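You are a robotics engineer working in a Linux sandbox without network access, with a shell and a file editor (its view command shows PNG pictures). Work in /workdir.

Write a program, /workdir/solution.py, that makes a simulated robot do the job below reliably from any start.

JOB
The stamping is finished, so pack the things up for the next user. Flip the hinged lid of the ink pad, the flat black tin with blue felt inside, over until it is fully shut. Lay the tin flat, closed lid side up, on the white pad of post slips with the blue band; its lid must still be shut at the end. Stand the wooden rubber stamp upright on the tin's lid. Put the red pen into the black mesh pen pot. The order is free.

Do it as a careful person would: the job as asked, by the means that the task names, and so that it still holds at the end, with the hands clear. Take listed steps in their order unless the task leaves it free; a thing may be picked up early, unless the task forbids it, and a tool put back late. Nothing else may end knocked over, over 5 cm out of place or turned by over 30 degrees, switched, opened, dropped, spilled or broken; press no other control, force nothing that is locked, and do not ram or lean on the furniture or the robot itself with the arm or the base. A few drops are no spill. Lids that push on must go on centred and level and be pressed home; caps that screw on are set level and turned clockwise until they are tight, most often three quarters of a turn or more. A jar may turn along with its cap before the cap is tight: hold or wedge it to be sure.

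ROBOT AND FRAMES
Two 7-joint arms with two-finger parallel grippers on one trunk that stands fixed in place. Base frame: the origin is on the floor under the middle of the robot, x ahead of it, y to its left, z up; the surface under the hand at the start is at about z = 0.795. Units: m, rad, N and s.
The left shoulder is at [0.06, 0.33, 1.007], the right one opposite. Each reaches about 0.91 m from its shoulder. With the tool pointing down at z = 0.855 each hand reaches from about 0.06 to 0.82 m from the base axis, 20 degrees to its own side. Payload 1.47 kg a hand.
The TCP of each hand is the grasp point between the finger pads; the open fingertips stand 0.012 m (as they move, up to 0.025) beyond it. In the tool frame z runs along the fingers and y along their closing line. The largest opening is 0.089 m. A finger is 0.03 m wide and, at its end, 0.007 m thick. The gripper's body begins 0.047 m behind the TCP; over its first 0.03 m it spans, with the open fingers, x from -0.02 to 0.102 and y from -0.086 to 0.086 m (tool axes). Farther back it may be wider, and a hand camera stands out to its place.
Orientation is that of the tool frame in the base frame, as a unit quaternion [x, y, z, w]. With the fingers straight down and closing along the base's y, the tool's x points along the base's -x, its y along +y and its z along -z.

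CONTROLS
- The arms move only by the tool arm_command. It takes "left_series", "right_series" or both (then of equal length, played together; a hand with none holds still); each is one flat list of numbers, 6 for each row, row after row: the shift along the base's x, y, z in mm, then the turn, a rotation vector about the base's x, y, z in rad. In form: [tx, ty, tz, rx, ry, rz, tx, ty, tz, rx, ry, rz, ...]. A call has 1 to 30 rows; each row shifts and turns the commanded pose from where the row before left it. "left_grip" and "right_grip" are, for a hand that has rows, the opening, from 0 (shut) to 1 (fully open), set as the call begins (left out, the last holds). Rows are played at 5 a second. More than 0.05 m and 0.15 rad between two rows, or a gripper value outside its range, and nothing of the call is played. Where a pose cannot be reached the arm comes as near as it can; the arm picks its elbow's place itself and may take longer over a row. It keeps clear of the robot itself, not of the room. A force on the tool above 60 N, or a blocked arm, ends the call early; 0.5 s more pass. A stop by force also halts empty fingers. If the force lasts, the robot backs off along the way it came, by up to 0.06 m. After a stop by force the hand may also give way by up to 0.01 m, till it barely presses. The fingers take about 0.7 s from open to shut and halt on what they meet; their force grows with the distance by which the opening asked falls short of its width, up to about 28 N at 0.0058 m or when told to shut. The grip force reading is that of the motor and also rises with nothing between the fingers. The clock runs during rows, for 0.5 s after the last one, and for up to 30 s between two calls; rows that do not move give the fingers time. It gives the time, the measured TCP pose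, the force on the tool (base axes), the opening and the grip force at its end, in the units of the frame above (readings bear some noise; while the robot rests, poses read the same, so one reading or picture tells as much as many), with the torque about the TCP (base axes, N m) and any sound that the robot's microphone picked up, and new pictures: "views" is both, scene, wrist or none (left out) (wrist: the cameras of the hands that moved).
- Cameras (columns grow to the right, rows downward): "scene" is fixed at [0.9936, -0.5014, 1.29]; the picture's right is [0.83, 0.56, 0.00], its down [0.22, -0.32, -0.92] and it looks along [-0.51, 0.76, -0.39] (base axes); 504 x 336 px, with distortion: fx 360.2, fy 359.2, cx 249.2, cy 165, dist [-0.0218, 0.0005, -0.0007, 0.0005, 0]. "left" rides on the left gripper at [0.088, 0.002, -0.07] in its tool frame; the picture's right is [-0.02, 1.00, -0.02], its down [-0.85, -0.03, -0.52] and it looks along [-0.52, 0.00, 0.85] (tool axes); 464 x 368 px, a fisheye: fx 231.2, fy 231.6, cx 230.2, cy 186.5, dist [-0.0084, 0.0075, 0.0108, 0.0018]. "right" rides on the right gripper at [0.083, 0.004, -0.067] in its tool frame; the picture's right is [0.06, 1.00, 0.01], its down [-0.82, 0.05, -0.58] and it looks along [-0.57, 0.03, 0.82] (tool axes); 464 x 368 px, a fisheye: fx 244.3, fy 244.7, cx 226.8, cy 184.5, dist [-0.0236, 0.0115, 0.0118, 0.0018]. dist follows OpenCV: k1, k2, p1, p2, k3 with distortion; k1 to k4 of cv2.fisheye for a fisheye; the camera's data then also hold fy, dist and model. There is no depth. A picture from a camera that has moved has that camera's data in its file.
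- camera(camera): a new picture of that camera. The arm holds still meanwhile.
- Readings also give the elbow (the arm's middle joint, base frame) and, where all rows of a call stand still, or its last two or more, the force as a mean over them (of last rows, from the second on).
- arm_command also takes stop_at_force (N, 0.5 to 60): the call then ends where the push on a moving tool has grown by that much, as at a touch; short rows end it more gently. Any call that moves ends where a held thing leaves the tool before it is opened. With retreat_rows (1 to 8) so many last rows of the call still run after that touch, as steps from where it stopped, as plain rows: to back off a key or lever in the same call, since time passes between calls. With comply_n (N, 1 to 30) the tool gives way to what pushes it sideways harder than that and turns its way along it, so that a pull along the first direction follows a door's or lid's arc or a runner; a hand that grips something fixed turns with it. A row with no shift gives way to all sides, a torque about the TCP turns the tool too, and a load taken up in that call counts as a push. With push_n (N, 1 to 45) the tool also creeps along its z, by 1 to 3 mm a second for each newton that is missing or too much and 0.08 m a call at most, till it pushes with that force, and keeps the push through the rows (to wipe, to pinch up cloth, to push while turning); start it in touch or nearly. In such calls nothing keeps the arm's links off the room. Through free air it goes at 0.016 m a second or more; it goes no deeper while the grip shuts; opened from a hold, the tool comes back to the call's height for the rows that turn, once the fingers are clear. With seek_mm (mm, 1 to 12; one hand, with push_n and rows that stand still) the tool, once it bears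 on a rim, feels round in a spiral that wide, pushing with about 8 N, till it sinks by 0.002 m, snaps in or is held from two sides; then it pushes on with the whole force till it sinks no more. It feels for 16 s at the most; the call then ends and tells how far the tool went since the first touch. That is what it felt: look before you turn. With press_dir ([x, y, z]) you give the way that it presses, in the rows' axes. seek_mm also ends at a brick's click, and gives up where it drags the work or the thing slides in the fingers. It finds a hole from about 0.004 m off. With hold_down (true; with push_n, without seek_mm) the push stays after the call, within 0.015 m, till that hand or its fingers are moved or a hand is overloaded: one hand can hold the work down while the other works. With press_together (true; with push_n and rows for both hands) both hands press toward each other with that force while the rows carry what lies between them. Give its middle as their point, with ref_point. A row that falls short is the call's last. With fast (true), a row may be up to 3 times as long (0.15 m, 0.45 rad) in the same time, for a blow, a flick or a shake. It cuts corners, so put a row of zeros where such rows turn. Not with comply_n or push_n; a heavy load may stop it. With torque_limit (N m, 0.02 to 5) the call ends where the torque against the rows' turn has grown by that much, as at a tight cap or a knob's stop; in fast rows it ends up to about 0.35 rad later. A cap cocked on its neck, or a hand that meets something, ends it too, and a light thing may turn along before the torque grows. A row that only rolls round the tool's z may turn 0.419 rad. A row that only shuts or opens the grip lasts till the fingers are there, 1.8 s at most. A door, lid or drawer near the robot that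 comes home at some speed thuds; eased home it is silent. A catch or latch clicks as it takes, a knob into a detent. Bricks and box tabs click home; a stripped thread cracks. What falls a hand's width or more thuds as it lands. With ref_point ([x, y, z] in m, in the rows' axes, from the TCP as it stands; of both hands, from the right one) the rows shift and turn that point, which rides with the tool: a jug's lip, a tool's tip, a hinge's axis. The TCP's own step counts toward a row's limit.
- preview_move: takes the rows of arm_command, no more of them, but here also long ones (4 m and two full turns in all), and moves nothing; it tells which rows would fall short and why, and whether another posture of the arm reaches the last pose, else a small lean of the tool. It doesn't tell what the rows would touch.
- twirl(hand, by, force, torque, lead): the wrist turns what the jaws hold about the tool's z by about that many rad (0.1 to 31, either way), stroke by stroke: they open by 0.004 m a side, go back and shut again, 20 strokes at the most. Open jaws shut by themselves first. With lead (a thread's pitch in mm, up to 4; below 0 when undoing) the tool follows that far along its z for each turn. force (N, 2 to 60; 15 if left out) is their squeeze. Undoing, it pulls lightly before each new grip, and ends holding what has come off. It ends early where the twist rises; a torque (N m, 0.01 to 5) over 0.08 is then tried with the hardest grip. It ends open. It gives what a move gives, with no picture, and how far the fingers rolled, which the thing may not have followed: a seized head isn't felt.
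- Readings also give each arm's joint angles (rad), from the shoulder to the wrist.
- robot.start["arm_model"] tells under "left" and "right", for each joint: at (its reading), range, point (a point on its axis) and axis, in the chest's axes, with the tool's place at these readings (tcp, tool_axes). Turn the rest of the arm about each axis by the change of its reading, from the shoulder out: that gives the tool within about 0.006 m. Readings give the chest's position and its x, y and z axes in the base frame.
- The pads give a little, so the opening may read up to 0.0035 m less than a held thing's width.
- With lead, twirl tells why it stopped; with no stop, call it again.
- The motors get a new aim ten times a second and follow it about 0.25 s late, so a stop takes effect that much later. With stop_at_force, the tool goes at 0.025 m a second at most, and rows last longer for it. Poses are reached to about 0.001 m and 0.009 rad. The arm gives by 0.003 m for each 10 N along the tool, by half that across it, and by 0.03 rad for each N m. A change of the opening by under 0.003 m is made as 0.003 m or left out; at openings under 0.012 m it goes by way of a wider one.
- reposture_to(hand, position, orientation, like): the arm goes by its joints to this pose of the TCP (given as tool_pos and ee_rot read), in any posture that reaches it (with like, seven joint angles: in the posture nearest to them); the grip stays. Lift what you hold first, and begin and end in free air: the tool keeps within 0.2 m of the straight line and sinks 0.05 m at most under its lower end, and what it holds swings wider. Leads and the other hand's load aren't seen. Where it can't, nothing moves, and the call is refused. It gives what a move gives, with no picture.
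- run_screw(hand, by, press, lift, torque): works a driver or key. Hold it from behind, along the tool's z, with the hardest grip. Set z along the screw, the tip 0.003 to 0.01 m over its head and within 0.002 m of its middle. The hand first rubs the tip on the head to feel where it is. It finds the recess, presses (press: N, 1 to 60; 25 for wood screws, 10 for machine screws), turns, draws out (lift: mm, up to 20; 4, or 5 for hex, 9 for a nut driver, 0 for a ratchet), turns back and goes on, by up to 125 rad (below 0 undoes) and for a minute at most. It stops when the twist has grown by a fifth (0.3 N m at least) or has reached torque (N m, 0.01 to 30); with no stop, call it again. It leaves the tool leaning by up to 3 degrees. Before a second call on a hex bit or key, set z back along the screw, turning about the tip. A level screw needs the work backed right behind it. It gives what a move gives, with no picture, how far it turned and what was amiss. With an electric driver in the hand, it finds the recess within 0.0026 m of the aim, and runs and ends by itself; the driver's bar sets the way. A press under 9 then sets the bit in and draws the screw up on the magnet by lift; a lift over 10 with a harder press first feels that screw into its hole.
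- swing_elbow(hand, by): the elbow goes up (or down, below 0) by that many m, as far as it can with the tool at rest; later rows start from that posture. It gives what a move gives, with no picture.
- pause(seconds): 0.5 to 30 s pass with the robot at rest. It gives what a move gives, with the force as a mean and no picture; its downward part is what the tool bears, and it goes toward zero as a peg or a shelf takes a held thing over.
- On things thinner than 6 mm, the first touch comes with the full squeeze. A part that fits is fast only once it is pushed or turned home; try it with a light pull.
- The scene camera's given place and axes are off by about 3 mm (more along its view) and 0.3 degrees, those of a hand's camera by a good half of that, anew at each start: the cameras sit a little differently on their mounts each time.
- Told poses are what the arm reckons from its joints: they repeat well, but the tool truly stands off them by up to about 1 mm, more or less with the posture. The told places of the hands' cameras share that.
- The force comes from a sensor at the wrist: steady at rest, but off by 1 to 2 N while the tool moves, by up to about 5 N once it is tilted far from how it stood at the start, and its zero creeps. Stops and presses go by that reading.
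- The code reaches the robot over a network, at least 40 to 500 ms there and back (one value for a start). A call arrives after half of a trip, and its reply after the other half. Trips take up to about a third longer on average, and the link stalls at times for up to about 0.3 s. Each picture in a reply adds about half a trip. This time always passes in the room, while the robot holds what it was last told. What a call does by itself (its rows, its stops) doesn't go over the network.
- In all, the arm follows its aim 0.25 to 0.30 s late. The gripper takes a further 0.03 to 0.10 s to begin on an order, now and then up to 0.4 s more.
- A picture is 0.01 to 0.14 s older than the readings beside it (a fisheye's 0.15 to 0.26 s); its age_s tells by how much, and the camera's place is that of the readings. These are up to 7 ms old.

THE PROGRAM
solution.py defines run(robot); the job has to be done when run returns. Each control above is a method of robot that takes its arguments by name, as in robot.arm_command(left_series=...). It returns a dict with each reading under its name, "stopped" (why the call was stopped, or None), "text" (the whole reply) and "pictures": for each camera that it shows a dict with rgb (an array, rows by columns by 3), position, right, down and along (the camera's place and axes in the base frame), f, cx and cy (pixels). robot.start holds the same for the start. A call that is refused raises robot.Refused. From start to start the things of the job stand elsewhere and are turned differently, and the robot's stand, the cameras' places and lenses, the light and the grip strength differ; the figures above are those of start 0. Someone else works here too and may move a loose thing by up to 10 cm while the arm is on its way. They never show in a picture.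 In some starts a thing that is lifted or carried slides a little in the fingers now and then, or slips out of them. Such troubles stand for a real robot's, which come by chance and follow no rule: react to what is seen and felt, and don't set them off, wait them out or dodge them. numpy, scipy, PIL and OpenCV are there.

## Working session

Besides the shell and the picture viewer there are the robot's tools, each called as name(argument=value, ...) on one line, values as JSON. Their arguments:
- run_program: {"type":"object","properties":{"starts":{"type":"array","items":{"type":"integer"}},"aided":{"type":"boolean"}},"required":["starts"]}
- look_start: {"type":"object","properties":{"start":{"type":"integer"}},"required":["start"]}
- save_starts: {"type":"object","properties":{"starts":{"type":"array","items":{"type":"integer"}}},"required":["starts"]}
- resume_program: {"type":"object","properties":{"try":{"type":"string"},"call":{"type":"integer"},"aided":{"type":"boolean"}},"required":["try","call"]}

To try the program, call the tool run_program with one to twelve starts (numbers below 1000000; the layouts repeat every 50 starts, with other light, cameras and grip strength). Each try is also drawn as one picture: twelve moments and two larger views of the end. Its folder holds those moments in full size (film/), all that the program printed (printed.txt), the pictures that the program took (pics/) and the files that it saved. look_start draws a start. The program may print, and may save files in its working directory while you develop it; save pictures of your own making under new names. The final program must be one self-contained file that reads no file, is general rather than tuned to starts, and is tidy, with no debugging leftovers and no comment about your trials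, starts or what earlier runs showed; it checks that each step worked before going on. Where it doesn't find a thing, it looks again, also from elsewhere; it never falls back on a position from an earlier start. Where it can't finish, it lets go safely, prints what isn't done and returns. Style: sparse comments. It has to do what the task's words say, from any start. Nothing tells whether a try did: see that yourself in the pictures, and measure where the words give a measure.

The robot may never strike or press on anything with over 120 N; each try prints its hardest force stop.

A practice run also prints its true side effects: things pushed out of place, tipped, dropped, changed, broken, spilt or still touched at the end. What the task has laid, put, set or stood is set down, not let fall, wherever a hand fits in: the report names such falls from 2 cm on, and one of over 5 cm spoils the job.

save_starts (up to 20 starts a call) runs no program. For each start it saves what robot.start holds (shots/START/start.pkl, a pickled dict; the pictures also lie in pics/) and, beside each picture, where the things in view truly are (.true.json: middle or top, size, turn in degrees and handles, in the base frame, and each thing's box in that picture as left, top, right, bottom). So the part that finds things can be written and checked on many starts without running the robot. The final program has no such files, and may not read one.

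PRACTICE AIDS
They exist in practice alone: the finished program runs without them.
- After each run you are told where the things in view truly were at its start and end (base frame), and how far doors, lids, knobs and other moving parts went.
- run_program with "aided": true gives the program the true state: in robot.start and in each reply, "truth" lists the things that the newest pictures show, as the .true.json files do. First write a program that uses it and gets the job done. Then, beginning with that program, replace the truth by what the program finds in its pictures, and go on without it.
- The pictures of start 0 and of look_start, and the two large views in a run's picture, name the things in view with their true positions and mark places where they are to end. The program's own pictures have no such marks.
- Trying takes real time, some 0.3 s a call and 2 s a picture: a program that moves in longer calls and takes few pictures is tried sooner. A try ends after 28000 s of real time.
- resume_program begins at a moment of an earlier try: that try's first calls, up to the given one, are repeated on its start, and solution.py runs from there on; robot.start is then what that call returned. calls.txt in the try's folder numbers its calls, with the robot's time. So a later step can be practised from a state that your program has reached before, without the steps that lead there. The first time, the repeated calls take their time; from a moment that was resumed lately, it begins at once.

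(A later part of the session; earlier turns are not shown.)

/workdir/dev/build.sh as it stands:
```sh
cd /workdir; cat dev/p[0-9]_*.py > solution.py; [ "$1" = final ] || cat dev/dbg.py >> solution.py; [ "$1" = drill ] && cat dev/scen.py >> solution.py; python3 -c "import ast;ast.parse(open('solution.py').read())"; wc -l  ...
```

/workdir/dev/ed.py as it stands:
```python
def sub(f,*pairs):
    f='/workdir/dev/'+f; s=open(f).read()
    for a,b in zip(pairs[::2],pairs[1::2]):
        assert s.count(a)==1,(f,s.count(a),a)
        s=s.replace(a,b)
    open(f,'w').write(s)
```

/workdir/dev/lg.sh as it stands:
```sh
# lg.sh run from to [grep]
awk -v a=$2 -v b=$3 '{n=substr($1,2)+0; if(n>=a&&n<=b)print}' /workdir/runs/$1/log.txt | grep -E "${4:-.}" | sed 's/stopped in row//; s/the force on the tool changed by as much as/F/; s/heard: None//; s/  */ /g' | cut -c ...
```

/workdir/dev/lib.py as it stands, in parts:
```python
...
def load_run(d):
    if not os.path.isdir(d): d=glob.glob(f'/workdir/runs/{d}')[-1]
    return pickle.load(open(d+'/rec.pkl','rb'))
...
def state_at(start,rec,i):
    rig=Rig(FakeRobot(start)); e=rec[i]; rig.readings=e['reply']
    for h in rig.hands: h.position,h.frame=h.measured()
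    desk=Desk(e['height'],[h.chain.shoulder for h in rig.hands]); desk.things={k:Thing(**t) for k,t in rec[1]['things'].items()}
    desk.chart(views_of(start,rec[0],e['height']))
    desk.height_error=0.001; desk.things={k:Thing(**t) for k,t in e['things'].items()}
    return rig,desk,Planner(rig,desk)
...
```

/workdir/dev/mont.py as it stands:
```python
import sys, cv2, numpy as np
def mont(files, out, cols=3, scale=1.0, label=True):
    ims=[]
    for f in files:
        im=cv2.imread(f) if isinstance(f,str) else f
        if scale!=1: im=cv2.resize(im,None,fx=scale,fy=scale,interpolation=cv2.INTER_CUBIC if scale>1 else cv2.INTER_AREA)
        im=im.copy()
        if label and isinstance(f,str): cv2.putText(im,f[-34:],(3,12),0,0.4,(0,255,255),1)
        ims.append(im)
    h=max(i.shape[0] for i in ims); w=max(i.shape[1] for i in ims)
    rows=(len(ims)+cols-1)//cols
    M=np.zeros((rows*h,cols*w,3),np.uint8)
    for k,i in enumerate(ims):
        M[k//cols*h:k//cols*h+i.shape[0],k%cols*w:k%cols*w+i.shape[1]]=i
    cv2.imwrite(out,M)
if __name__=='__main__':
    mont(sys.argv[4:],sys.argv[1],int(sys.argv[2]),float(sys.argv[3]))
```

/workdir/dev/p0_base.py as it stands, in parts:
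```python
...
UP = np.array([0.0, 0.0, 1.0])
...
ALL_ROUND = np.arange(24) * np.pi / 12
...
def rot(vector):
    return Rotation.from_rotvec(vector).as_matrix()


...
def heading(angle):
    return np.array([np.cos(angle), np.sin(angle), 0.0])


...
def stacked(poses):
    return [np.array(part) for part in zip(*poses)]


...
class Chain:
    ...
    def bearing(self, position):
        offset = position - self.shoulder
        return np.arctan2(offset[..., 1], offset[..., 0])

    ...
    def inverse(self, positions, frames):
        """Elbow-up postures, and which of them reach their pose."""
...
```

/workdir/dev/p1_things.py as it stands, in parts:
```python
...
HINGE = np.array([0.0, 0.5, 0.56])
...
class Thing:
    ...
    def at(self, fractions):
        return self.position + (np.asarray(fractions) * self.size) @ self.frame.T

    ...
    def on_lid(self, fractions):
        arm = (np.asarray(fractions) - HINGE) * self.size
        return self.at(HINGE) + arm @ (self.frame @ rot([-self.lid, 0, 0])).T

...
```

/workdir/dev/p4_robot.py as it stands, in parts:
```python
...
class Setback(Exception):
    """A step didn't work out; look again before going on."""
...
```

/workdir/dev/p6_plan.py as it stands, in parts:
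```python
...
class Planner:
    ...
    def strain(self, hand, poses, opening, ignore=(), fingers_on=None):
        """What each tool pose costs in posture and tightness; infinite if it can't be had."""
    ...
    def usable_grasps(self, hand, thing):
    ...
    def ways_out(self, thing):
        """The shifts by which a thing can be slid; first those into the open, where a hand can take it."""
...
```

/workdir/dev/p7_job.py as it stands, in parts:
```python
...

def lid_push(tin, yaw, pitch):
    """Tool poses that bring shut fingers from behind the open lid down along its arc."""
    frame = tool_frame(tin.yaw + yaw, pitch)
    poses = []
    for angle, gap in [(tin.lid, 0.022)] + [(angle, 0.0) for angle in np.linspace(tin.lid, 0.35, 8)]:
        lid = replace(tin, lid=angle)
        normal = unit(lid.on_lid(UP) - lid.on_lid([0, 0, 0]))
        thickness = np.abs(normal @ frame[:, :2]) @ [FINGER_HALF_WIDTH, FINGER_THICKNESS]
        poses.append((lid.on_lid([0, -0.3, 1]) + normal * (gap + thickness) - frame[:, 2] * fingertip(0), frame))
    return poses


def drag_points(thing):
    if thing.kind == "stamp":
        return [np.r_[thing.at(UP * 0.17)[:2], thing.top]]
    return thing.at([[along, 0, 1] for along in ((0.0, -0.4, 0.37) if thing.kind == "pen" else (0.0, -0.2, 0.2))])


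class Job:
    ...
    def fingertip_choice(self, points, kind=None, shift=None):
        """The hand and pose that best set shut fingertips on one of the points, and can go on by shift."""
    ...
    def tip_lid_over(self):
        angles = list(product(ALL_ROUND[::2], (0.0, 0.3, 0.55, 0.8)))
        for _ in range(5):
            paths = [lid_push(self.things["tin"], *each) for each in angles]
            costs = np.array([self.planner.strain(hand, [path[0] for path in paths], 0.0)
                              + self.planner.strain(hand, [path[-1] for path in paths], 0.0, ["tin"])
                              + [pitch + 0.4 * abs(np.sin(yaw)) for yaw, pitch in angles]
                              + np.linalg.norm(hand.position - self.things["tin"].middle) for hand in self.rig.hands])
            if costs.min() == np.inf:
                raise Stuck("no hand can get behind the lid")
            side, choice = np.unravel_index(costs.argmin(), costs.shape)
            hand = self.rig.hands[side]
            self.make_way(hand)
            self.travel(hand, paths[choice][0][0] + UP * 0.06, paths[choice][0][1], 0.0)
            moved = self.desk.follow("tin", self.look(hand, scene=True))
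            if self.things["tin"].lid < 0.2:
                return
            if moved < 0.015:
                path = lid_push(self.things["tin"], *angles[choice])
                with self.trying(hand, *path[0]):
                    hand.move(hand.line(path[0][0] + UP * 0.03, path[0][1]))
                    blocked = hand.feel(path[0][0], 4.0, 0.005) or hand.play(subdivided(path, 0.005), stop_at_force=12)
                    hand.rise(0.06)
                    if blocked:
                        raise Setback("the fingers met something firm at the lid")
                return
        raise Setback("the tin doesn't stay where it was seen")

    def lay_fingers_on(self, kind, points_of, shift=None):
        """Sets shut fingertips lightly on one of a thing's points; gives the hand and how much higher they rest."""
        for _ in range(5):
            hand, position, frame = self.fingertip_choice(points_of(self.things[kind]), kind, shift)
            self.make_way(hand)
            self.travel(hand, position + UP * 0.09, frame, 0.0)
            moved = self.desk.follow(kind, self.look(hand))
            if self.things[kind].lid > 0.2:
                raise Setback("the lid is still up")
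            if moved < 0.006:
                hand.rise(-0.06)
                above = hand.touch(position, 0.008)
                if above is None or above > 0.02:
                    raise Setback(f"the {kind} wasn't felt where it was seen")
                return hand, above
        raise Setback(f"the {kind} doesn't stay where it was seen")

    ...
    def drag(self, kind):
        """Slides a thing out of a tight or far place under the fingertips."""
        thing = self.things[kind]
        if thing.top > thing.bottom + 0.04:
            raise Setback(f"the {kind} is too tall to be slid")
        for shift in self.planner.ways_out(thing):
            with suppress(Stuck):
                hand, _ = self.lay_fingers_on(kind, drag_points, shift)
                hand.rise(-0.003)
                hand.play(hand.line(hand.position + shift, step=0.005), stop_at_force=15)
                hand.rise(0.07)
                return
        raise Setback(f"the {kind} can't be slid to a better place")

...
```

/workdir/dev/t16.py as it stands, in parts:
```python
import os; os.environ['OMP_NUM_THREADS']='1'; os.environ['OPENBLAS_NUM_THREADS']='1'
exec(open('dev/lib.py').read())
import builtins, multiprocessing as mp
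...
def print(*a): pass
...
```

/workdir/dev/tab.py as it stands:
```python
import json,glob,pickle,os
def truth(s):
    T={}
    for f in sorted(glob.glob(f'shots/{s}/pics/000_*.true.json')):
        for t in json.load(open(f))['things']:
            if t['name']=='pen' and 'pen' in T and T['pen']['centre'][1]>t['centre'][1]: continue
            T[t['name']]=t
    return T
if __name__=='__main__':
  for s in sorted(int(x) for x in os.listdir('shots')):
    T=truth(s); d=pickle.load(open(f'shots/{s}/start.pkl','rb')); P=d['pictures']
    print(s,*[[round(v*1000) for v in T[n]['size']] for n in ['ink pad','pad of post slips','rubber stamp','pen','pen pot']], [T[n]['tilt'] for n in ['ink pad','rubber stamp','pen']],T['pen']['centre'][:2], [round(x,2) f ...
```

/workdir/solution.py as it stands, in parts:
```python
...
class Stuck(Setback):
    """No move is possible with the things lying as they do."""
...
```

```bash
cd /workdir && cat > dev/t17.py <<'E'
exec(open('dev/lib.py').read())
start,rec=load_run('021_start153')
rig,desk,pl=state_at(start,rec,1)
job=Job.__new__(Job); job.rig,job.desk,job.planner,job.things=rig,desk,pl,desk.things
tin=desk.things['tin']; hand=rig.hands[0]; out=heading(hand.chain.bearing(tin.middle))
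print(tin.middle,np.degrees(tin.yaw),np.degrees(tin.lid))
PS=(0.0,0.15,0.3,0.42,0.55,0.68,0.8)
for dy in (0,0.5,1.0):
  for d in (-0.02,0,0.02,0.04,0.06,0.08,0.1):
    t=replace(tin,position=tin.position+out*d,frame=rot(UP*dy)@tin.frame); desk.things['tin']=t
    row=[]
    for p in PS:
        paths=[lid_push(t,y,p) for y in ALL_ROUND[::2]]
        P,F=stacked([q[0] for q in paths]); reach=hand.chain.inverse(P,F)[1].sum()
        c=pl.strain(hand,[q[0] for q in paths],0.0)+pl.strain(hand,[q[-1] for q in paths],0.0,['tin'])
        row.append(f"{reach}/{np.isfinite(c).sum()}")
    s=replace(t,lid=0.0); desk.things['tin']=s
    try: job.fingertip_choice(s.at([[0,-0.3,1]]),'tin'); f='press'
    except Stuck: f='-'
    print(dy,d,*row,f,len(pl.usable_grasps(hand,s)))
E
python3 dev/t17.py; grep -n -A22 'def hand_spheres' dev/p1_things.py; grep -n -A12 'def distance' dev/p1_things.py
```

```text
[ 0.792  -0.17    0.7325] -102.37029453361161 96.64266849321282
0 -0.02 0/0 0/0 0/0 2/2 3/1 4/0 4/0 press 16
0 0 0/0 0/0 0/0 0/0 3/1 3/0 3/0 press 13
0 0.02 0/0 0/0 0/0 0/0 1/0 2/0 3/0 press 6
0 0.04 0/0 0/0 0/0 0/0 0/0 1/0 2/0 press 0
0 0.06 0/0 0/0 0/0 0/0 0/0 0/0 1/0 press 0
0 0.08 0/0 0/0 0/0 0/0 0/0 0/0 0/0 press 0
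0 0.1 0/0 0/0 0/0 0/0 0/0 0/0 0/0 press 0
0.5 -0.02 0/0 0/0 0/0 2/2 3/0 3/0 3/0 press 0
0.5 0 0/0 0/0 0/0 0/0 2/0 3/0 3/0 press 0
0.5 0.02 0/0 0/0 0/0 0/0 1/0 2/0 3/0 press 0
0.5 0.04 0/0 0/0 0/0 0/0 0/0 1/0 2/0 press 0
0.5 0.06 0/0 0/0 0/0 0/0 0/0 0/0 1/0 press 0
0.5 0.08 0/0 0/0 0/0 0/0 0/0 0/0 0/0 press 0
0.5 0.1 0/0 0/0 0/0 0/0 0/0 0/0 0/0 press 0
1.0 -0.02 0/0 0/0 0/0 3/3 3/1 3/0 3/0 press 16
1.0 0 0/0 0/0 0/0 1/1 3/1 3/0 3/0 press 15
1.0 0.02 0/0 0/0 0/0 0/0 1/0 3/0 3/0 press 12
1.0 0.04 0/0 0/0 0/0 0/0 0/0 1/0 3/0 press 6
1.0 0.06 0/0 0/0 0/0 0/0 0/0 0/0 1/0 press 0
1.0 0.08 0/0 0/0 0/0 0/0 0/0 0/0 0/0 press 0
1.0 0.1 0/0 0/0 0/0 0/0 0/0 0/0 0/0 press 0
176:def hand_spheres(opening):
177-    """Middles and radii, in the tool frame, of spheres that cover the hand; the fingers come first."""
178-    camera = [(0.092, 0, -0.080, 0.028), (0.062, 0, -0.118, 0.018)]
179-    wrist = [(0, 0, z, 0.048) for z in (-0.17, -0.21, -0.25)]
180-    return np.vstack([finger_spheres(opening), palm_spheres(opening), camera, wrist])
181-
182-
183-FINGER_SPHERES = len(finger_spheres(0.0))
184-
185-
186-def arm_spheres(joints):
187-    """Spheres along the upper arm, forearm and wrist, for joint points of many postures."""
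188-    out = []
189-    for a, b, count, radius in ((1, 2, 4, 0.065), (3, 5, 7, 0.062)):
190-        for share in np.linspace(1, 0, count, endpoint=a != 1):
191-            middle = joints[:, a] + share * (joints[:, b] - joints[:, a])
192-            out.append(np.c_[middle, np.full(len(joints), radius)])
193-    return np.stack(out, 1)
194-
195-
196-def place_spheres(spheres, positions, frames):
197-    middles = np.einsum("nij,sj->nsi", frames, spheres[:, :3]) + positions[:, None]
198-    return np.concatenate([middles, np.broadcast_to(spheres[:, 3:], middles.shape[:2] + (1,))], 2)
103:    def distance(self, points):
104-        """How far points lie outside the thing."""
105-        local = self.local(points)
106-        if self.kind == "pot":
107-            wall = np.abs(np.linalg.norm(local[..., :2], axis=-1) - self.size[0] / 2 + 0.002) - 0.002
108-            return np.hypot(np.maximum(wall, 0), np.maximum(local[..., 2] - self.size[2], 0))
109-        gap = box_distance(local - UP * self.size[2] / 2, self.size / 2)
110-        if self.kind == "tin":
111-            lid = (points - self.on_lid([0, 0, 0.78])) @ self.frame @ rot([-self.lid, 0, 0])
112-            gap = np.minimum(gap, box_distance(lid, self.size * [0.5, 0.5, 0.22]))
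113-        return gap
114-
115-    def covers(self, points, margin=0.0):
```

```bash
cd /workdir/dev && python3 - <<'E'
from ed import sub
sub('p7_job.py','def lid_push(tin, yaw, pitch):','def lid_push(tin, yaw, pitch, along, run_up):',
'[(tin.lid, 0.022)]','[(tin.lid, run_up)]',
'''        poses.append((lid.on_lid([0, -0.3, 1]) + normal''','''        poses.append((lid.on_lid([along, -0.3, 1]) + normal''',
'''        angles = list(product(ALL_ROUND[::2], (0.0, 0.3, 0.55, 0.8)))
        for _ in range(5):
            paths = [lid_push(self.things["tin"], *each) for each in angles]
''','''        ways = list(product(ALL_ROUND[::2], (0.0, 0.3, 0.45, 0.6, 0.75, 0.9), (0.0, -0.3, 0.3), (0.022, 0.034)))
        awkward = [pitch + 0.4 * abs(np.sin(yaw)) + abs(along) + 100 * run_up for yaw, pitch, along, run_up in ways]
        for _ in range(5):
            paths = [lid_push(self.things["tin"], *way) for way in ways]
''','''                              + [pitch + 0.4 * abs(np.sin(yaw)) for yaw, pitch in angles]
''','''''','''0.0, ["tin"])
''','''0.0, ["tin"]) + awkward
''','*angles[choice])','*ways[choice])',
'''    return thing.at([[along, 0, 1] for along in ((0.0''','''    if thing.lid > 0.2:
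        return thing.at([[along, -0.42, HINGE[2]] for along in (0.0, -0.3, 0.3)])
    return thing.at([[along, 0, 1] for along in ((0.0''',
'''            if self.things[kind].lid > 0.2:
                raise Setback("the lid is still up")''','''            if shift is None and self.things[kind].lid > 0.2:
                raise Setback("the lid is still up")''',
'if thing.top > thing.bottom + 0.04:','if kind != "tin" and thing.top > thing.bottom + 0.04:')
sub('t17.py','PS=(0.0,0.15,0.3,0.42,0.55,0.68,0.8)','PS=(0.3,0.45,0.6,0.75,0.9)','lid_push(t,y,p) for y in ALL_ROUND[::2]]','lid_push(t,y,p,a,g) for y in ALL_ROUND[::2] for a in (0,-.3,.3) for g in (.022,.034)]','for dy in (0,0.5,1.0)','for dy in (0,0.5)','(-0.02,0,0.02,0.04,0.06,0.08,0.1)','(0,0.02,0.04,0.06,0.1)',
"    s=replace(t,lid","    try: job.fingertip_choice(drag_points(t),'tin',pl.ways_out(t)[0]); row.append(pl.ways_out(t)[0])\n    except Stuck: row.append('nodrag')\n    s=replace(t,lid")
E
cd ..; python3 dev/t17.py; sh dev/build.sh final && python3 dev/lint.py
```

```text
[ 0.792  -0.17    0.7325] -102.37029453361161 96.64266849321282
0 0 0/0 5/5 15/9 19/3 21/0 [-0.0966 -0.0259  0.    ] press 13
0 0.02 0/0 0/0 8/3 15/1 17/0 [-0.0181 -0.0676  0.    ] press 6
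0 0.04 0/0 0/0 2/0 8/0 12/0 [-0.0259 -0.0966  0.    ] press 0
0 0.06 0/0 0/0 0/0 2/0 8/0 [-0.0386 -0.0104  0.    ] press 0
0 0.1 0/0 0/0 0/0 0/0 0/0 [-0.0104  0.0386  0.    ] press 0
0.5 0 0/0 2/2 14/6 18/0 18/0 [-0.0966  0.0259  0.    ] press 0
0.5 0.02 0/0 0/0 4/1 14/0 18/0 [-0.0866  0.05    0.    ] press 0
0.5 0.04 0/0 0/0 0/0 5/0 10/0 [-0.0495  0.0495  0.    ] press 0
0.5 0.06 0/0 0/0 0/0 0/0 3/0 [-0.0707  0.0707  0.    ] press 0
0.5 0.1 0/0 0/0 0/0 0/0 0/0 [-0.0283  0.0283  0.    ] press 0
1817 solution.py
unused def run
unused local body {'self'}
unused local check_load {'self'}
```

```bash
cd /workdir && sh dev/build.sh && cat >> solution.py <<'E'
_tip = Job.tip_lid_over
def _once(self):
    if not hasattr(self, "_did"):
        self._did = True
        raise Stuck("drill")
    _tip(self)
Job.tip_lid_over = _once
E
```

```text
1875 solution.py
```

run_program(starts=[153,184], aided=true)

```text
start 153: the program ran to its end; ended at 387 s after 172 calls; force stops 0; side effects: none; picture: runs/030_start153/film.png
truly, at the start (base frame, m): ink pad lid middle [0.835, -0.18, 0.769], turned to 93.5 degrees (shut 0.0, open 179.0); ink pad middle [0.791, -0.171, 0.733], turned -103.0 degrees; pad of post slips middle [0.771, 0.087, 0.73], turned 57.0 degrees; rubber stamp middle [0.462, -0.015, 0.764], turned 44.0 degrees; pen middle [0.56, 0.288, 0.731], turned -91.0 degrees; pen pot middle [0.821, 0.32, 0.774], turned -39.0 degrees
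truly, at the end (base frame, m): ink pad lid middle [0.773, 0.088, 0.748], turned to -0.0 degrees (shut 0.0, open 179.0); ink pad middle [0.773, 0.088, 0.741], turned -124.0 degrees; pad of post slips middle [0.771, 0.087, 0.73], turned 57.0 degrees; rubber stamp middle [0.772, 0.092, 0.787], turned -35.0 degrees; pen middle [0.825, 0.316, 0.788], turned 178.0 degrees; pen pot middle [0.821, 0.32, 0.774], turned -39.0 degrees; pen middle [0.545, -0.658, 0.731], turned -9.0 degrees; highlighter middle [0.527, -0.751, 0.734], turned -3.0 degrees; sticky notes middle [0.678, -0.69, 0.731], turned -123.0 degrees
truly, parts that move: ink pad lid turns from 0 (shut) to 179 (open) degrees: 93.5 at the start, -0 to 93.6 on the way, -0 at the end; stapler arm turns from 0 (shut) to 9 (open) degrees: -0 at the start, -0 to -0 on the way, -0 at the end; cable flap turns from 0 (shut) to 105 (open) degrees: 103.9 at the start, 103.9 to 103.9 on the way, 103.9 at the end
[9] Making room: drill.
[58] Setback: the tin slipped out of the fingers.
[77] Setback: the tin slipped out of the fingers.

start 184: the program ran to its end; ended at 268 s after 110 calls; force stops 0; side effects: none; picture: runs/030_start184/film.png
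truly, at the start (base frame, m): ink pad lid middle [0.771, -0.428, 0.758], turned to 85.9 degrees (shut 0.0, open 179.0); ink pad middle [0.74, -0.404, 0.721], turned -128.0 degrees; pad of post slips middle [0.759, -0.134, 0.719], turned 179.0 degrees; rubber stamp middle [0.487, 0.023, 0.752], turned -117.0 degrees; pen middle [0.563, 0.147, 0.719], turned -81.0 degrees; pen pot middle [0.849, 0.045, 0.759], turned 41.0 degrees
truly, at the end (base frame, m): ink pad lid middle [0.761, -0.133, 0.737], turned to -0.0 degrees (shut 0.0, open 179.0); ink pad middle [0.761, -0.133, 0.73], turned 179.0 degrees; pad of post slips middle [0.759, -0.134, 0.719], turned 179.0 degrees; rubber stamp middle [0.76, -0.13, 0.776], turned 179.0 degrees; pen middle [0.854, 0.045, 0.771], turned 160.0 degrees; pen pot middle [0.849, 0.045, 0.759], turned 41.0 degrees
truly, parts that move: ink pad lid turns from 0 (shut) to 179 (open) degrees: 85.9 at the start, -0 to 86 on the way, -0 at the end; stapler arm turns from 0 (shut) to 9 (open) degrees: -0 at the start, -0 to -0 on the way, -0 at the end; cable flap turns from 0 (shut) to 105 (open) degrees: 99.6 at the start, 99.6 to 99.6 on the way, 99.6 at the end
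[9] Making room: drill.
```

```bash
cd /workdir && for s in 153 184; do W=130 sh dev/lg.sh 030_start$s 9 24 'way_out|touch|find tin|stop'; done
```

```text
[9 30.9] way_out [array([-0.097, -0.026, 0. ])] 3.8s
[11 39.0] find tin sc 0.93 at [ 0.793 -0.172 0.733] yaw -103 tilt 0 size [110.2 73.9 14.4] lid 94 ERR [ 2. -1. -0.] yaw 0 tilt 0 0
[14 44.1] stop: 6 (right hand): F [[0.7575, -0.1949, 0.7635]]
[15 45.5] stop: 4 (right hand): F [[0.7578, -0.1947, 0.7635]]
[15 45.5] touch right 6.3 q [0.098, 1.18, 0.22, 0.801, -0.218, 1.182, -0.972]
[21 60.8] find tin sc 0.92 at [ 0.695 -0.195 0.732] yaw -104 tilt 0 size [107.1 67.6 13.3] lid 94 ERR [-0. 2. -1.] yaw -1 tilt 0 5
[9 32.3] way_out [array([-0.1, 0. , 0. ])] 2.8s
[11 38.3] find tin sc 0.84 at [ 0.741 -0.404 0.722] yaw -128 tilt 0 size [103.8 64.2 12.9] lid 90 ERR [1. 0. 1.] yaw -0 tilt 0 0.0
[14 43.8] stop: 6 (right hand): F [[0.7389, -0.3619, 0.7535]]
[15 45.3] stop: 4 (right hand): F [[0.7391, -0.3619, 0.7536]]
[15 45.3] touch right 5.8 q [-0.038, 0.998, -0.016, 1.147, 0.023, 0.998, -0.017]
[21 61.5] find tin sc 0.95 at [ 0.645 -0.405 0.723] yaw -128 tilt 0 size [105.1 70.4 13.6] lid 86 ERR [ 3. -2. 2.] yaw -0 tilt 0 5
[24 77.1] find tin sc 0.93 at [ 0.645 -0.405 0.724] yaw -128 tilt 0 size [105.1 70.4 13.6] lid 85 ERR [ 3. -2. 3.] yaw -0 tilt 0 0
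```

```bash
cd /workdir && sh dev/build.sh final && python3 dev/lint.py; grep -cE 'truth|pickle|_log|drill' solution.py; cp solution.py dev/final_031.py
```

```text
1817 solution.py
unused def run
unused local body {'self'}
unused local check_load {'self'}
0
```

run_program(starts=[48,49,253,286,287,289,290,291,293,295,296,297])

```text
start 48: the program ran to its end; ended at 293 s after 134 calls; force stops 0; side effects: none; picture: runs/031_start48/film.png
truly, at the start (base frame, m): ink pad lid middle [0.726, -0.183, 0.761], turned to 87.1 degrees (shut 0.0, open 179.0); ink pad middle [0.689, -0.198, 0.725], turned -67.0 degrees; pad of post slips middle [0.705, -0.011, 0.722], turned 92.0 degrees; rubber stamp middle [0.479, -0.02, 0.756], turned 103.0 degrees; pen middle [0.579, 0.231, 0.723], turned 177.0 degrees; pen pot middle [0.501, 0.296, 0.766], turned 39.0 degrees
truly, at the end (base frame, m): ink pad lid middle [0.709, -0.006, 0.74], turned to -0.0 degrees (shut 0.0, open 179.0); ink pad middle [0.709, -0.006, 0.733], turned 92.0 degrees; pad of post slips middle [0.705, -0.011, 0.722], turned 92.0 degrees; rubber stamp middle [0.711, 0.001, 0.779], turned 92.0 degrees; pen middle [0.519, 0.3, 0.786], turned -172.0 degrees; pen pot middle [0.501, 0.296, 0.766], turned 39.0 degrees; stapler arm middle [0.783, -0.397, 0.758], turned to -0.0 degrees (shut 0.0, open 9.0); stapler middle [0.782, -0.396, 0.734], turned -28.0 degrees
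truly, parts that move: ink pad lid turns from 0 (shut) to 179 (open) degrees: 87.1 at the start, -0 to 87.1 on the way, -0 at the end; stapler arm turns from 0 (shut) to 9 (open) degrees: -0 at the start, -0 to -0 on the way, -0 at the end; cable flap turns from 0 (shut) to 105 (open) degrees: 75.6 at the start, 75.6 to 75.6 on the way, 75.6 at the end
Setback: the tin slipped out of the fingers.

start 49: the program ran to its end; ended at 559 s after 217 calls; force stops 0; side effects: none; picture: runs/031_start49/film.png
truly, at the start (base frame, m): ink pad lid middle [0.837, 0.404, 0.853], turned to 85.7 degrees (shut 0.0, open 179.0); ink pad middle [0.796, 0.388, 0.812], turned -68.0 degrees; pad of post slips middle [0.499, 0.417, 0.81], turned 126.0 degrees; rubber stamp middle [0.331, 0.308, 0.847], turned 173.0 degrees; pen middle [0.227, 0.561, 0.81], turned 140.0 degrees; pen pot middle [0.417, 0.81, 0.86], turned -92.0 degrees
truly, at the end (base frame, m): ink pad lid middle [0.5, 0.416, 0.829], turned to -0.0 degrees (shut 0.0, open 179.0); ink pad middle [0.5, 0.416, 0.822], turned -54.0 degrees; pad of post slips middle [0.499, 0.417, 0.81], turned 126.0 degrees; rubber stamp middle [0.496, 0.424, 0.873], turned 125.0 degrees; pen middle [0.418, 0.817, 0.875], turned -111.0 degrees; pen pot middle [0.417, 0.811, 0.86], turned -92.0 degrees
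truly, parts that move: ink pad lid turns from 0 (shut) to 179 (open) degrees: 85.7 at the start, -0 to 85.7 on the way, -0 at the end; cable flap turns from 0 (shut) to 105 (open) degrees: 83 at the start, 83 to 83 on the way, 83 at the end; stapler arm turns from 0 (shut) to 9 (open) degrees: -0 at the start, -0 to -0 on the way, -0 at the end
Setback: the tin slipped out of the fingers.
Setback: the tin slipped out of the fingers.
Setback: the tin slipped out of the fingers.
Setback: the lid is still up.

start 253: the program ran to its end; ended at 281 s after 113 calls; force stops 0; side effects: none; picture: runs/031_start253/film.png
truly, at the start (base frame, m): ink pad lid middle [0.835, -0.18, 0.769], turned to 93.5 degrees (shut 0.0, open 179.0); ink pad middle [0.791, -0.171, 0.733], turned -103.0 degrees; pad of post slips middle [0.771, 0.087, 0.73], turned 57.0 degrees; rubber stamp middle [0.462, -0.015, 0.764], turned 44.0 degrees; pen middle [0.56, 0.288, 0.731], turned -91.0 degrees; pen pot middle [0.821, 0.32, 0.774], turned -39.0 degrees
truly, at the end (base frame, m): ink pad lid middle [0.772, 0.088, 0.748], turned to -0.0 degrees (shut 0.0, open 179.0); ink pad middle [0.772, 0.088, 0.741], turned -123.0 degrees; pad of post slips middle [0.771, 0.087, 0.73], turned 57.0 degrees; rubber stamp middle [0.771, 0.089, 0.787], turned -34.0 degrees; pen middle [0.826, 0.323, 0.787], turned -177.0 degrees; pen pot middle [0.821, 0.32, 0.774], turned -39.0 degrees
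truly, parts that move: ink pad lid turns from 0 (shut) to 179 (open) degrees: 93.5 at the start, -0 to 93.5 on the way, -0 at the end; cable flap turns from 0 (shut) to 105 (open) degrees: 103.9 at the start, 103.9 to 103.9 on the way, 103.9 at the end; stapler arm turns from 0 (shut) to 9 (open) degrees: -0 at the start, -0 to -0 on the way, -0 at the end

start 286: the program ran to its end; ended at 231 s after 99 calls; force stops 0; side effects: none; picture: runs/031_start286/film.png
truly, at the start (base frame, m): ink pad lid middle [0.528, -0.508, 0.755], turned to 68.9 degrees (shut 0.0, open 179.0); ink pad middle [0.549, -0.528, 0.72], turned 45.0 degrees; pad of post slips middle [0.579, -0.319, 0.717], turned -13.0 degrees; rubber stamp middle [0.676, 0.047, 0.75], turned -19.0 degrees; pen middle [0.446, -0.063, 0.718], turned 123.0 degrees; pen pot middle [0.814, 0.129, 0.759], turned -125.0 degrees; pen middle [0.608, -0.69, 0.718], turned -7.0 degrees; highlighter middle [0.526, -0.765, 0.721], turned -22.0 degrees
truly, at the end (base frame, m): ink pad lid middle [0.581, -0.321, 0.735], turned to -0.0 degrees (shut 0.0, open 179.0); ink pad middle [0.581, -0.321, 0.728], turned -13.0 degrees; pad of post slips middle [0.579, -0.319, 0.717], turned -13.0 degrees; rubber stamp middle [0.579, -0.32, 0.773], turned -13.0 degrees; pen middle [0.819, 0.135, 0.772], turned 177.0 degrees; pen pot middle [0.814, 0.129, 0.759], turned -125.0 degrees
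truly, parts that move: ink pad lid turns from 0 (shut) to 179 (open) degrees: 68.9 at the start, -0 to 68.9 on the way, -0 at the end; stapler arm turns from 0 (shut) to 9 (open) degrees: -0 at the start, -0 to -0 on the way, -0 at the end; cable flap turns from 0 (shut) to 105 (open) degrees: 87.5 at the start, 87.5 to 87.5 on the way, 87.5 at the end

start 287: the program ran to its end; ended at 368 s after 146 calls; force stops 0; side effects: none; picture: runs/031_start287/film.png
truly, at the start (base frame, m): ink pad lid middle [0.529, -0.51, 0.86], turned to 80.0 degrees (shut 0.0, open 179.0); ink pad middle [0.49, -0.5, 0.819], turned -103.0 degrees; pad of post slips middle [0.745, -0.245, 0.816], turned 127.0 degrees; rubber stamp middle [0.508, -0.015, 0.853], turned -20.0 degrees; pen middle [0.561, 0.086, 0.817], turned -152.0 degrees; pen pot middle [0.906, 0.202, 0.864], turned 45.0 degrees
truly, at the end (base frame, m): ink pad lid middle [0.744, -0.246, 0.836], turned to -0.0 degrees (shut 0.0, open 179.0); ink pad middle [0.744, -0.246, 0.828], turned -53.0 degrees; pad of post slips middle [0.743, -0.246, 0.816], turned 127.0 degrees; rubber stamp middle [0.744, -0.24, 0.88], turned -52.0 degrees; pen middle [0.902, 0.208, 0.878], turned -79.0 degrees; pen pot middle [0.906, 0.202, 0.864], turned 45.0 degrees; stapler arm middle [0.729, -0.702, 0.854], turned to -0.0 degrees (shut 0.0, open 9.0); pen middle [0.504, -0.851, 0.817], turned -16.0 degrees
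truly, parts that move: ink pad lid turns from 0 (shut) to 179 (open) degrees: 80 at the start, -0 to 80 on the way, -0 at the end; stapler arm turns from 0 (shut) to 9 (open) degrees: -0 at the start, -0 to -0 on the way, -0 at the end; cable flap turns from 0 (shut) to 105 (open) degrees: 89.5 at the start, 89.5 to 89.5 on the way, 89.5 at the end
Setback: the tin slipped out of the fingers.
Setback: the pen slipped out of the fingers.
Setback: the pen slipped out of the fingers.

start 289: the program ran to its end; ended at 220 s after 101 calls; force stops 0; side effects: none; picture: runs/031_start289/film.png
truly, at the start (base frame, m): ink pad lid middle [0.539, -0.002, 0.745], turned to 68.1 degrees (shut 0.0, open 179.0); ink pad middle [0.542, 0.025, 0.71], turned 174.0 degrees; pad of post slips middle [0.724, 0.212, 0.708], turned 145.0 degrees; rubber stamp middle [0.477, 0.173, 0.74], turned -65.0 degrees; pen middle [0.437, 0.486, 0.708], turned -8.0 degrees; pen pot middle [0.597, 0.405, 0.751], turned 130.0 degrees
truly, at the end (base frame, m): ink pad lid middle [0.726, 0.215, 0.725], turned to -0.0 degrees (shut 0.0, open 179.0); ink pad middle [0.726, 0.215, 0.719], turned 144.0 degrees; pad of post slips middle [0.724, 0.212, 0.708], turned 145.0 degrees; rubber stamp middle [0.724, 0.22, 0.764], turned -36.0 degrees; pen middle [0.588, 0.404, 0.764], turned -45.0 degrees; pen pot middle [0.597, 0.405, 0.751], turned 130.0 degrees; stapler arm middle [0.806, -0.258, 0.742], turned to -0.0 degrees (shut 0.0, open 9.0); stapler middle [0.807, -0.256, 0.718], turned -107.0 degrees
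truly, parts that move: ink pad lid turns from 0 (shut) to 179 (open) degrees: 68.1 at the start, -0 to 68.1 on the way, -0 at the end; stapler arm turns from 0 (shut) to 9 (open) degrees: -0 at the start, -0 to -0 on the way, -0 at the end

start 290: the program ran to its end; ended at 232 s after 100 calls; force stops 0; side effects: none; picture: runs/031_start290/film.png
truly, at the start (base frame, m): ink pad lid middle [0.507, -0.264, 0.826], turned to 84.8 degrees (shut 0.0, open 179.0); ink pad middle [0.533, -0.296, 0.787], turned 39.0 degrees; pad of post slips middle [0.815, 0.102, 0.784], turned -36.0 degrees; rubber stamp middle [0.539, -0.033, 0.82], turned 160.0 degrees; pen middle [0.463, 0.34, 0.785], turned -138.0 degrees; pen pot middle [0.931, 0.42, 0.834], turned 100.0 degrees
truly, at the end (base frame, m): ink pad lid middle [0.817, 0.104, 0.804], turned to -0.0 degrees (shut 0.0, open 179.0); ink pad middle [0.817, 0.104, 0.796], turned 143.0 degrees; pad of post slips middle [0.815, 0.102, 0.784], turned -36.0 degrees; rubber stamp middle [0.817, 0.104, 0.846], turned 143.0 degrees; pen middle [0.936, 0.417, 0.849], turned -178.0 degrees; pen pot middle [0.931, 0.42, 0.834], turned 100.0 degrees; stapler arm middle [0.793, -0.465, 0.819], turned to -0.0 degrees (shut 0.0, open 9.0); stapler middle [0.795, -0.464, 0.795], turned -147.0 degrees
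truly, parts that move: ink pad lid turns from 0 (shut) to 179 (open) degrees: 84.8 at the start, -0 to 84.8 on the way, -0 at the end; stapler arm turns from 0 (shut) to 9 (open) degrees: -0 at the start, -0 to -0 on the way, -0 at the end; cable flap turns from 0 (shut) to 105 (open) degrees: 84.9 at the start, 84.9 to 84.9 on the way, 84.9 at the end

start 291: the program ran to its end; ended at 246 s after 107 calls; force stops 0; side effects: none; picture: runs/031_start291/film.png
truly, at the start (base frame, m): ink pad lid middle [0.751, 0.253, 0.761], turned to 75.4 degrees (shut 0.0, open 179.0); ink pad middle [0.727, 0.274, 0.725], turned -132.0 degrees; pad of post slips middle [0.641, 0.635, 0.722], turned 63.0 degrees; rubber stamp middle [0.601, 0.441, 0.755], turned -128.0 degrees; pen middle [0.295, 0.55, 0.723], turned -2.0 degrees; pen pot middle [0.502, 0.743, 0.767], turned 63.0 degrees
truly, at the end (base frame, m): ink pad lid middle [0.643, 0.638, 0.74], turned to -0.0 degrees (shut 0.0, open 179.0); ink pad middle [0.643, 0.638, 0.733], turned -117.0 degrees; pad of post slips middle [0.642, 0.636, 0.722], turned 63.0 degrees; rubber stamp middle [0.645, 0.639, 0.779], turned -116.0 degrees; pen middle [0.513, 0.76, 0.79], turned 47.0 degrees; pen pot middle [0.501, 0.743, 0.767], turned 63.0 degrees
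truly, parts that move: ink pad lid turns from 0 (shut) to 179 (open) degrees: 75.4 at the start, -0 to 75.4 on the way, -0 at the end; cable flap turns from 0 (shut) to 105 (open) degrees: 80.7 at the start, 80.7 to 80.7 on the way, 80.7 at the end; stapler arm turns from 0 (shut) to 9 (open) degrees: -0 at the start, -0 to -0 on the way, -0 at the end

start 293: the program ran to its end; ended at 268 s after 119 calls; force stops 0; side effects: none; picture: runs/031_start293/film.png
truly, at the start (base frame, m): ink pad lid middle [0.67, -0.244, 0.832], turned to 65.8 degrees (shut 0.0, open 179.0); ink pad middle [0.674, -0.216, 0.794], turned 172.0 degrees; pad of post slips middle [0.756, 0.159, 0.791], turned 116.0 degrees; rubber stamp middle [0.441, 0.482, 0.827], turned 57.0 degrees; pen middle [0.488, 0.627, 0.791], turned -97.0 degrees; pen pot middle [0.843, 0.506, 0.834], turned 153.0 degrees
truly, at the end (base frame, m): ink pad lid middle [0.757, 0.162, 0.81], turned to -0.0 degrees (shut 0.0, open 179.0); ink pad middle [0.757, 0.162, 0.803], turned 116.0 degrees; pad of post slips middle [0.756, 0.159, 0.791], turned 116.0 degrees; rubber stamp middle [0.756, 0.167, 0.853], turned -64.0 degrees; pen middle [0.844, 0.512, 0.848], turned -145.0 degrees; pen pot middle [0.843, 0.507, 0.834], turned 153.0 degrees; stapler arm middle [0.83, -0.199, 0.831], turned to -0.0 degrees (shut 0.0, open 9.0)
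truly, parts that move: ink pad lid turns from 0 (shut) to 179 (open) degrees: 65.8 at the start, -0 to 65.8 on the way, -0 at the end; stapler arm turns from 0 (shut) to 9 (open) degrees: -0 at the start, -0 to -0 on the way, -0 at the end; cable flap turns from 0 (shut) to 105 (open) degrees: 74.3 at the start, 74.3 to 74.3 on the way, 74.3 at the end
Setback: the pen slipped out of the fingers.

start 295: the program ran to its end; ended at 223 s after 101 calls; force stops 0; side effects: none; picture: runs/031_start295/film.png
truly, at the start (base frame, m): ink pad lid middle [0.544, -0.191, 0.756], turned to 93.0 degrees (shut 0.0, open 179.0); ink pad middle [0.509, -0.165, 0.721], turned -127.0 degrees; pad of post slips middle [0.775, 0.1, 0.72], turned 32.0 degrees; rubber stamp middle [0.423, 0.074, 0.752], turned -86.0 degrees; pen middle [0.46, 0.556, 0.719], turned -63.0 degrees; pen pot middle [0.731, 0.244, 0.761], turned 172.0 degrees
truly, at the end (base frame, m): ink pad lid middle [0.776, 0.102, 0.737], turned to -0.0 degrees (shut 0.0, open 179.0); ink pad middle [0.777, 0.102, 0.73], turned 32.0 degrees; pad of post slips middle [0.775, 0.1, 0.72], turned 32.0 degrees; rubber stamp middle [0.776, 0.1, 0.776], turned 17.0 degrees; pen middle [0.735, 0.243, 0.774], turned 176.0 degrees; pen pot middle [0.731, 0.244, 0.761], turned 172.0 degrees; pen middle [0.522, -0.509, 0.719], turned -4.0 degrees; stapler arm middle [0.82, -0.271, 0.753], turned to -0.0 degrees (shut 0.0, open 9.0); highlighter middle [0.53, -0.589, 0.722], turned 8.0 degrees; stapler middle [0.819, -0.27, 0.73], turned -46.0 degrees
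truly, parts that move: ink pad lid turns from 0 (shut) to 179 (open) degrees: 93 at the start, -0 to 93 on the way, -0 at the end; stapler arm turns from 0 (shut) to 9 (open) degrees: -0 at the start, -0 to -0 on the way, -0 at the end; cable flap turns from 0 (shut) to 105 (open) degrees: 101.3 at the start, 101.3 to 101.3 on the way, 101.3 at the end

start 296: the program ran to its end; ended at 231 s after 96 calls; force stops 0; side effects: none; picture: runs/031_start296/film.png
truly, at the start (base frame, m): ink pad lid middle [0.729, -0.223, 0.759], turned to 90.9 degrees (shut 0.0, open 179.0); ink pad middle [0.718, -0.183, 0.724], turned -165.0 degrees; pad of post slips middle [0.594, 0.014, 0.722], turned 179.0 degrees; rubber stamp middle [0.598, -0.124, 0.754], turned 173.0 degrees; pen middle [0.619, 0.248, 0.722], turned 148.0 degrees; pen pot middle [0.789, 0.03, 0.766], turned 32.0 degrees
truly, at the end (base frame, m): ink pad lid middle [0.598, 0.02, 0.739], turned to -0.0 degrees (shut 0.0, open 179.0); ink pad middle [0.598, 0.02, 0.732], turned 179.0 degrees; pad of post slips middle [0.594, 0.014, 0.722], turned 179.0 degrees; rubber stamp middle [0.596, 0.018, 0.777], turned 178.0 degrees; pen middle [0.795, 0.034, 0.778], turned 176.0 degrees; pen pot middle [0.789, 0.03, 0.766], turned 32.0 degrees
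truly, parts that move: ink pad lid turns from 0 (shut) to 179 (open) degrees: 90.9 at the start, -0 to 90.9 on the way, -0 at the end; stapler arm turns from 0 (shut) to 9 (open) degrees: -0 at the start, -0 to -0 on the way, -0 at the end; cable flap turns from 0 (shut) to 105 (open) degrees: 85.2 at the start, 85.2 to 85.2 on the way, 85.2 at the end

start 297: the program ran to its end; ended at 444 s after 190 calls; force stops 0; side effects: none; picture: runs/031_start297/film.png
truly, at the start (base frame, m): ink pad lid middle [0.609, -0.045, 0.733], turned to 90.1 degrees (shut 0.0, open 179.0); ink pad middle [0.594, -0.008, 0.699], turned -158.0 degrees; pad of post slips middle [0.812, -0.065, 0.696], turned -87.0 degrees; rubber stamp middle [0.611, 0.093, 0.728], turned 158.0 degrees; pen middle [0.84, 0.184, 0.697], turned 12.0 degrees; pen pot middle [0.573, 0.319, 0.737], turned 82.0 degrees
truly, at the end (base frame, m): ink pad lid middle [0.815, -0.064, 0.713], turned to -0.0 degrees (shut 0.0, open 179.0); ink pad middle [0.815, -0.064, 0.707], turned -177.0 degrees; pad of post slips middle [0.812, -0.065, 0.696], turned -87.0 degrees; rubber stamp middle [0.816, -0.064, 0.75], turned -176.0 degrees; pen middle [0.556, 0.332, 0.759], turned -41.0 degrees; pen pot middle [0.572, 0.319, 0.737], turned 82.0 degrees; pen middle [0.604, -0.661, 0.697], turned -8.0 degrees; highlighter middle [0.574, -0.796, 0.7], turned 38.0 degrees
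truly, parts that move: ink pad lid turns from 0 (shut) to 179 (open) degrees: 90.1 at the start, -0 to 90.1 on the way, -0 at the end; cable flap turns from 0 (shut) to 105 (open) degrees: 92.7 at the start, 92.7 to 92.7 on the way, 92.7 at the end; stapler arm turns from 0 (shut) to 9 (open) degrees: -0 at the start, -0 to -0 on the way, -0 at the end
Setback: the tin slipped out of the fingers.
Setback: the tin slipped out of the fingers.
Setback: the pen slipped out of the fingers.
Setback: the pen slipped out of the fingers.
Setback: the pen slipped out of the fingers.
```

```bash
cd /workdir && python3 - <<'E'
import cv2,numpy as np,glob
ims=[]
for s in [48,49,253,286,287,289,290,291,293,295,296,297]:
    f=sorted(glob.glob(f'runs/031_start{s}/pics/*scene.png'))[-1]
    im=cv2.resize(cv2.imread(f),(400,267),interpolation=cv2.INTER_AREA); cv2.putText(im,str(s),(5,20),0,0.7,(0,255,255),2); ims.append(im)
cv2.imwrite('view/a.png',np.vstack([np.hstack(ims[i:i+4]) for i in (0,4,8)]))
E
```

```text
(no output)
```

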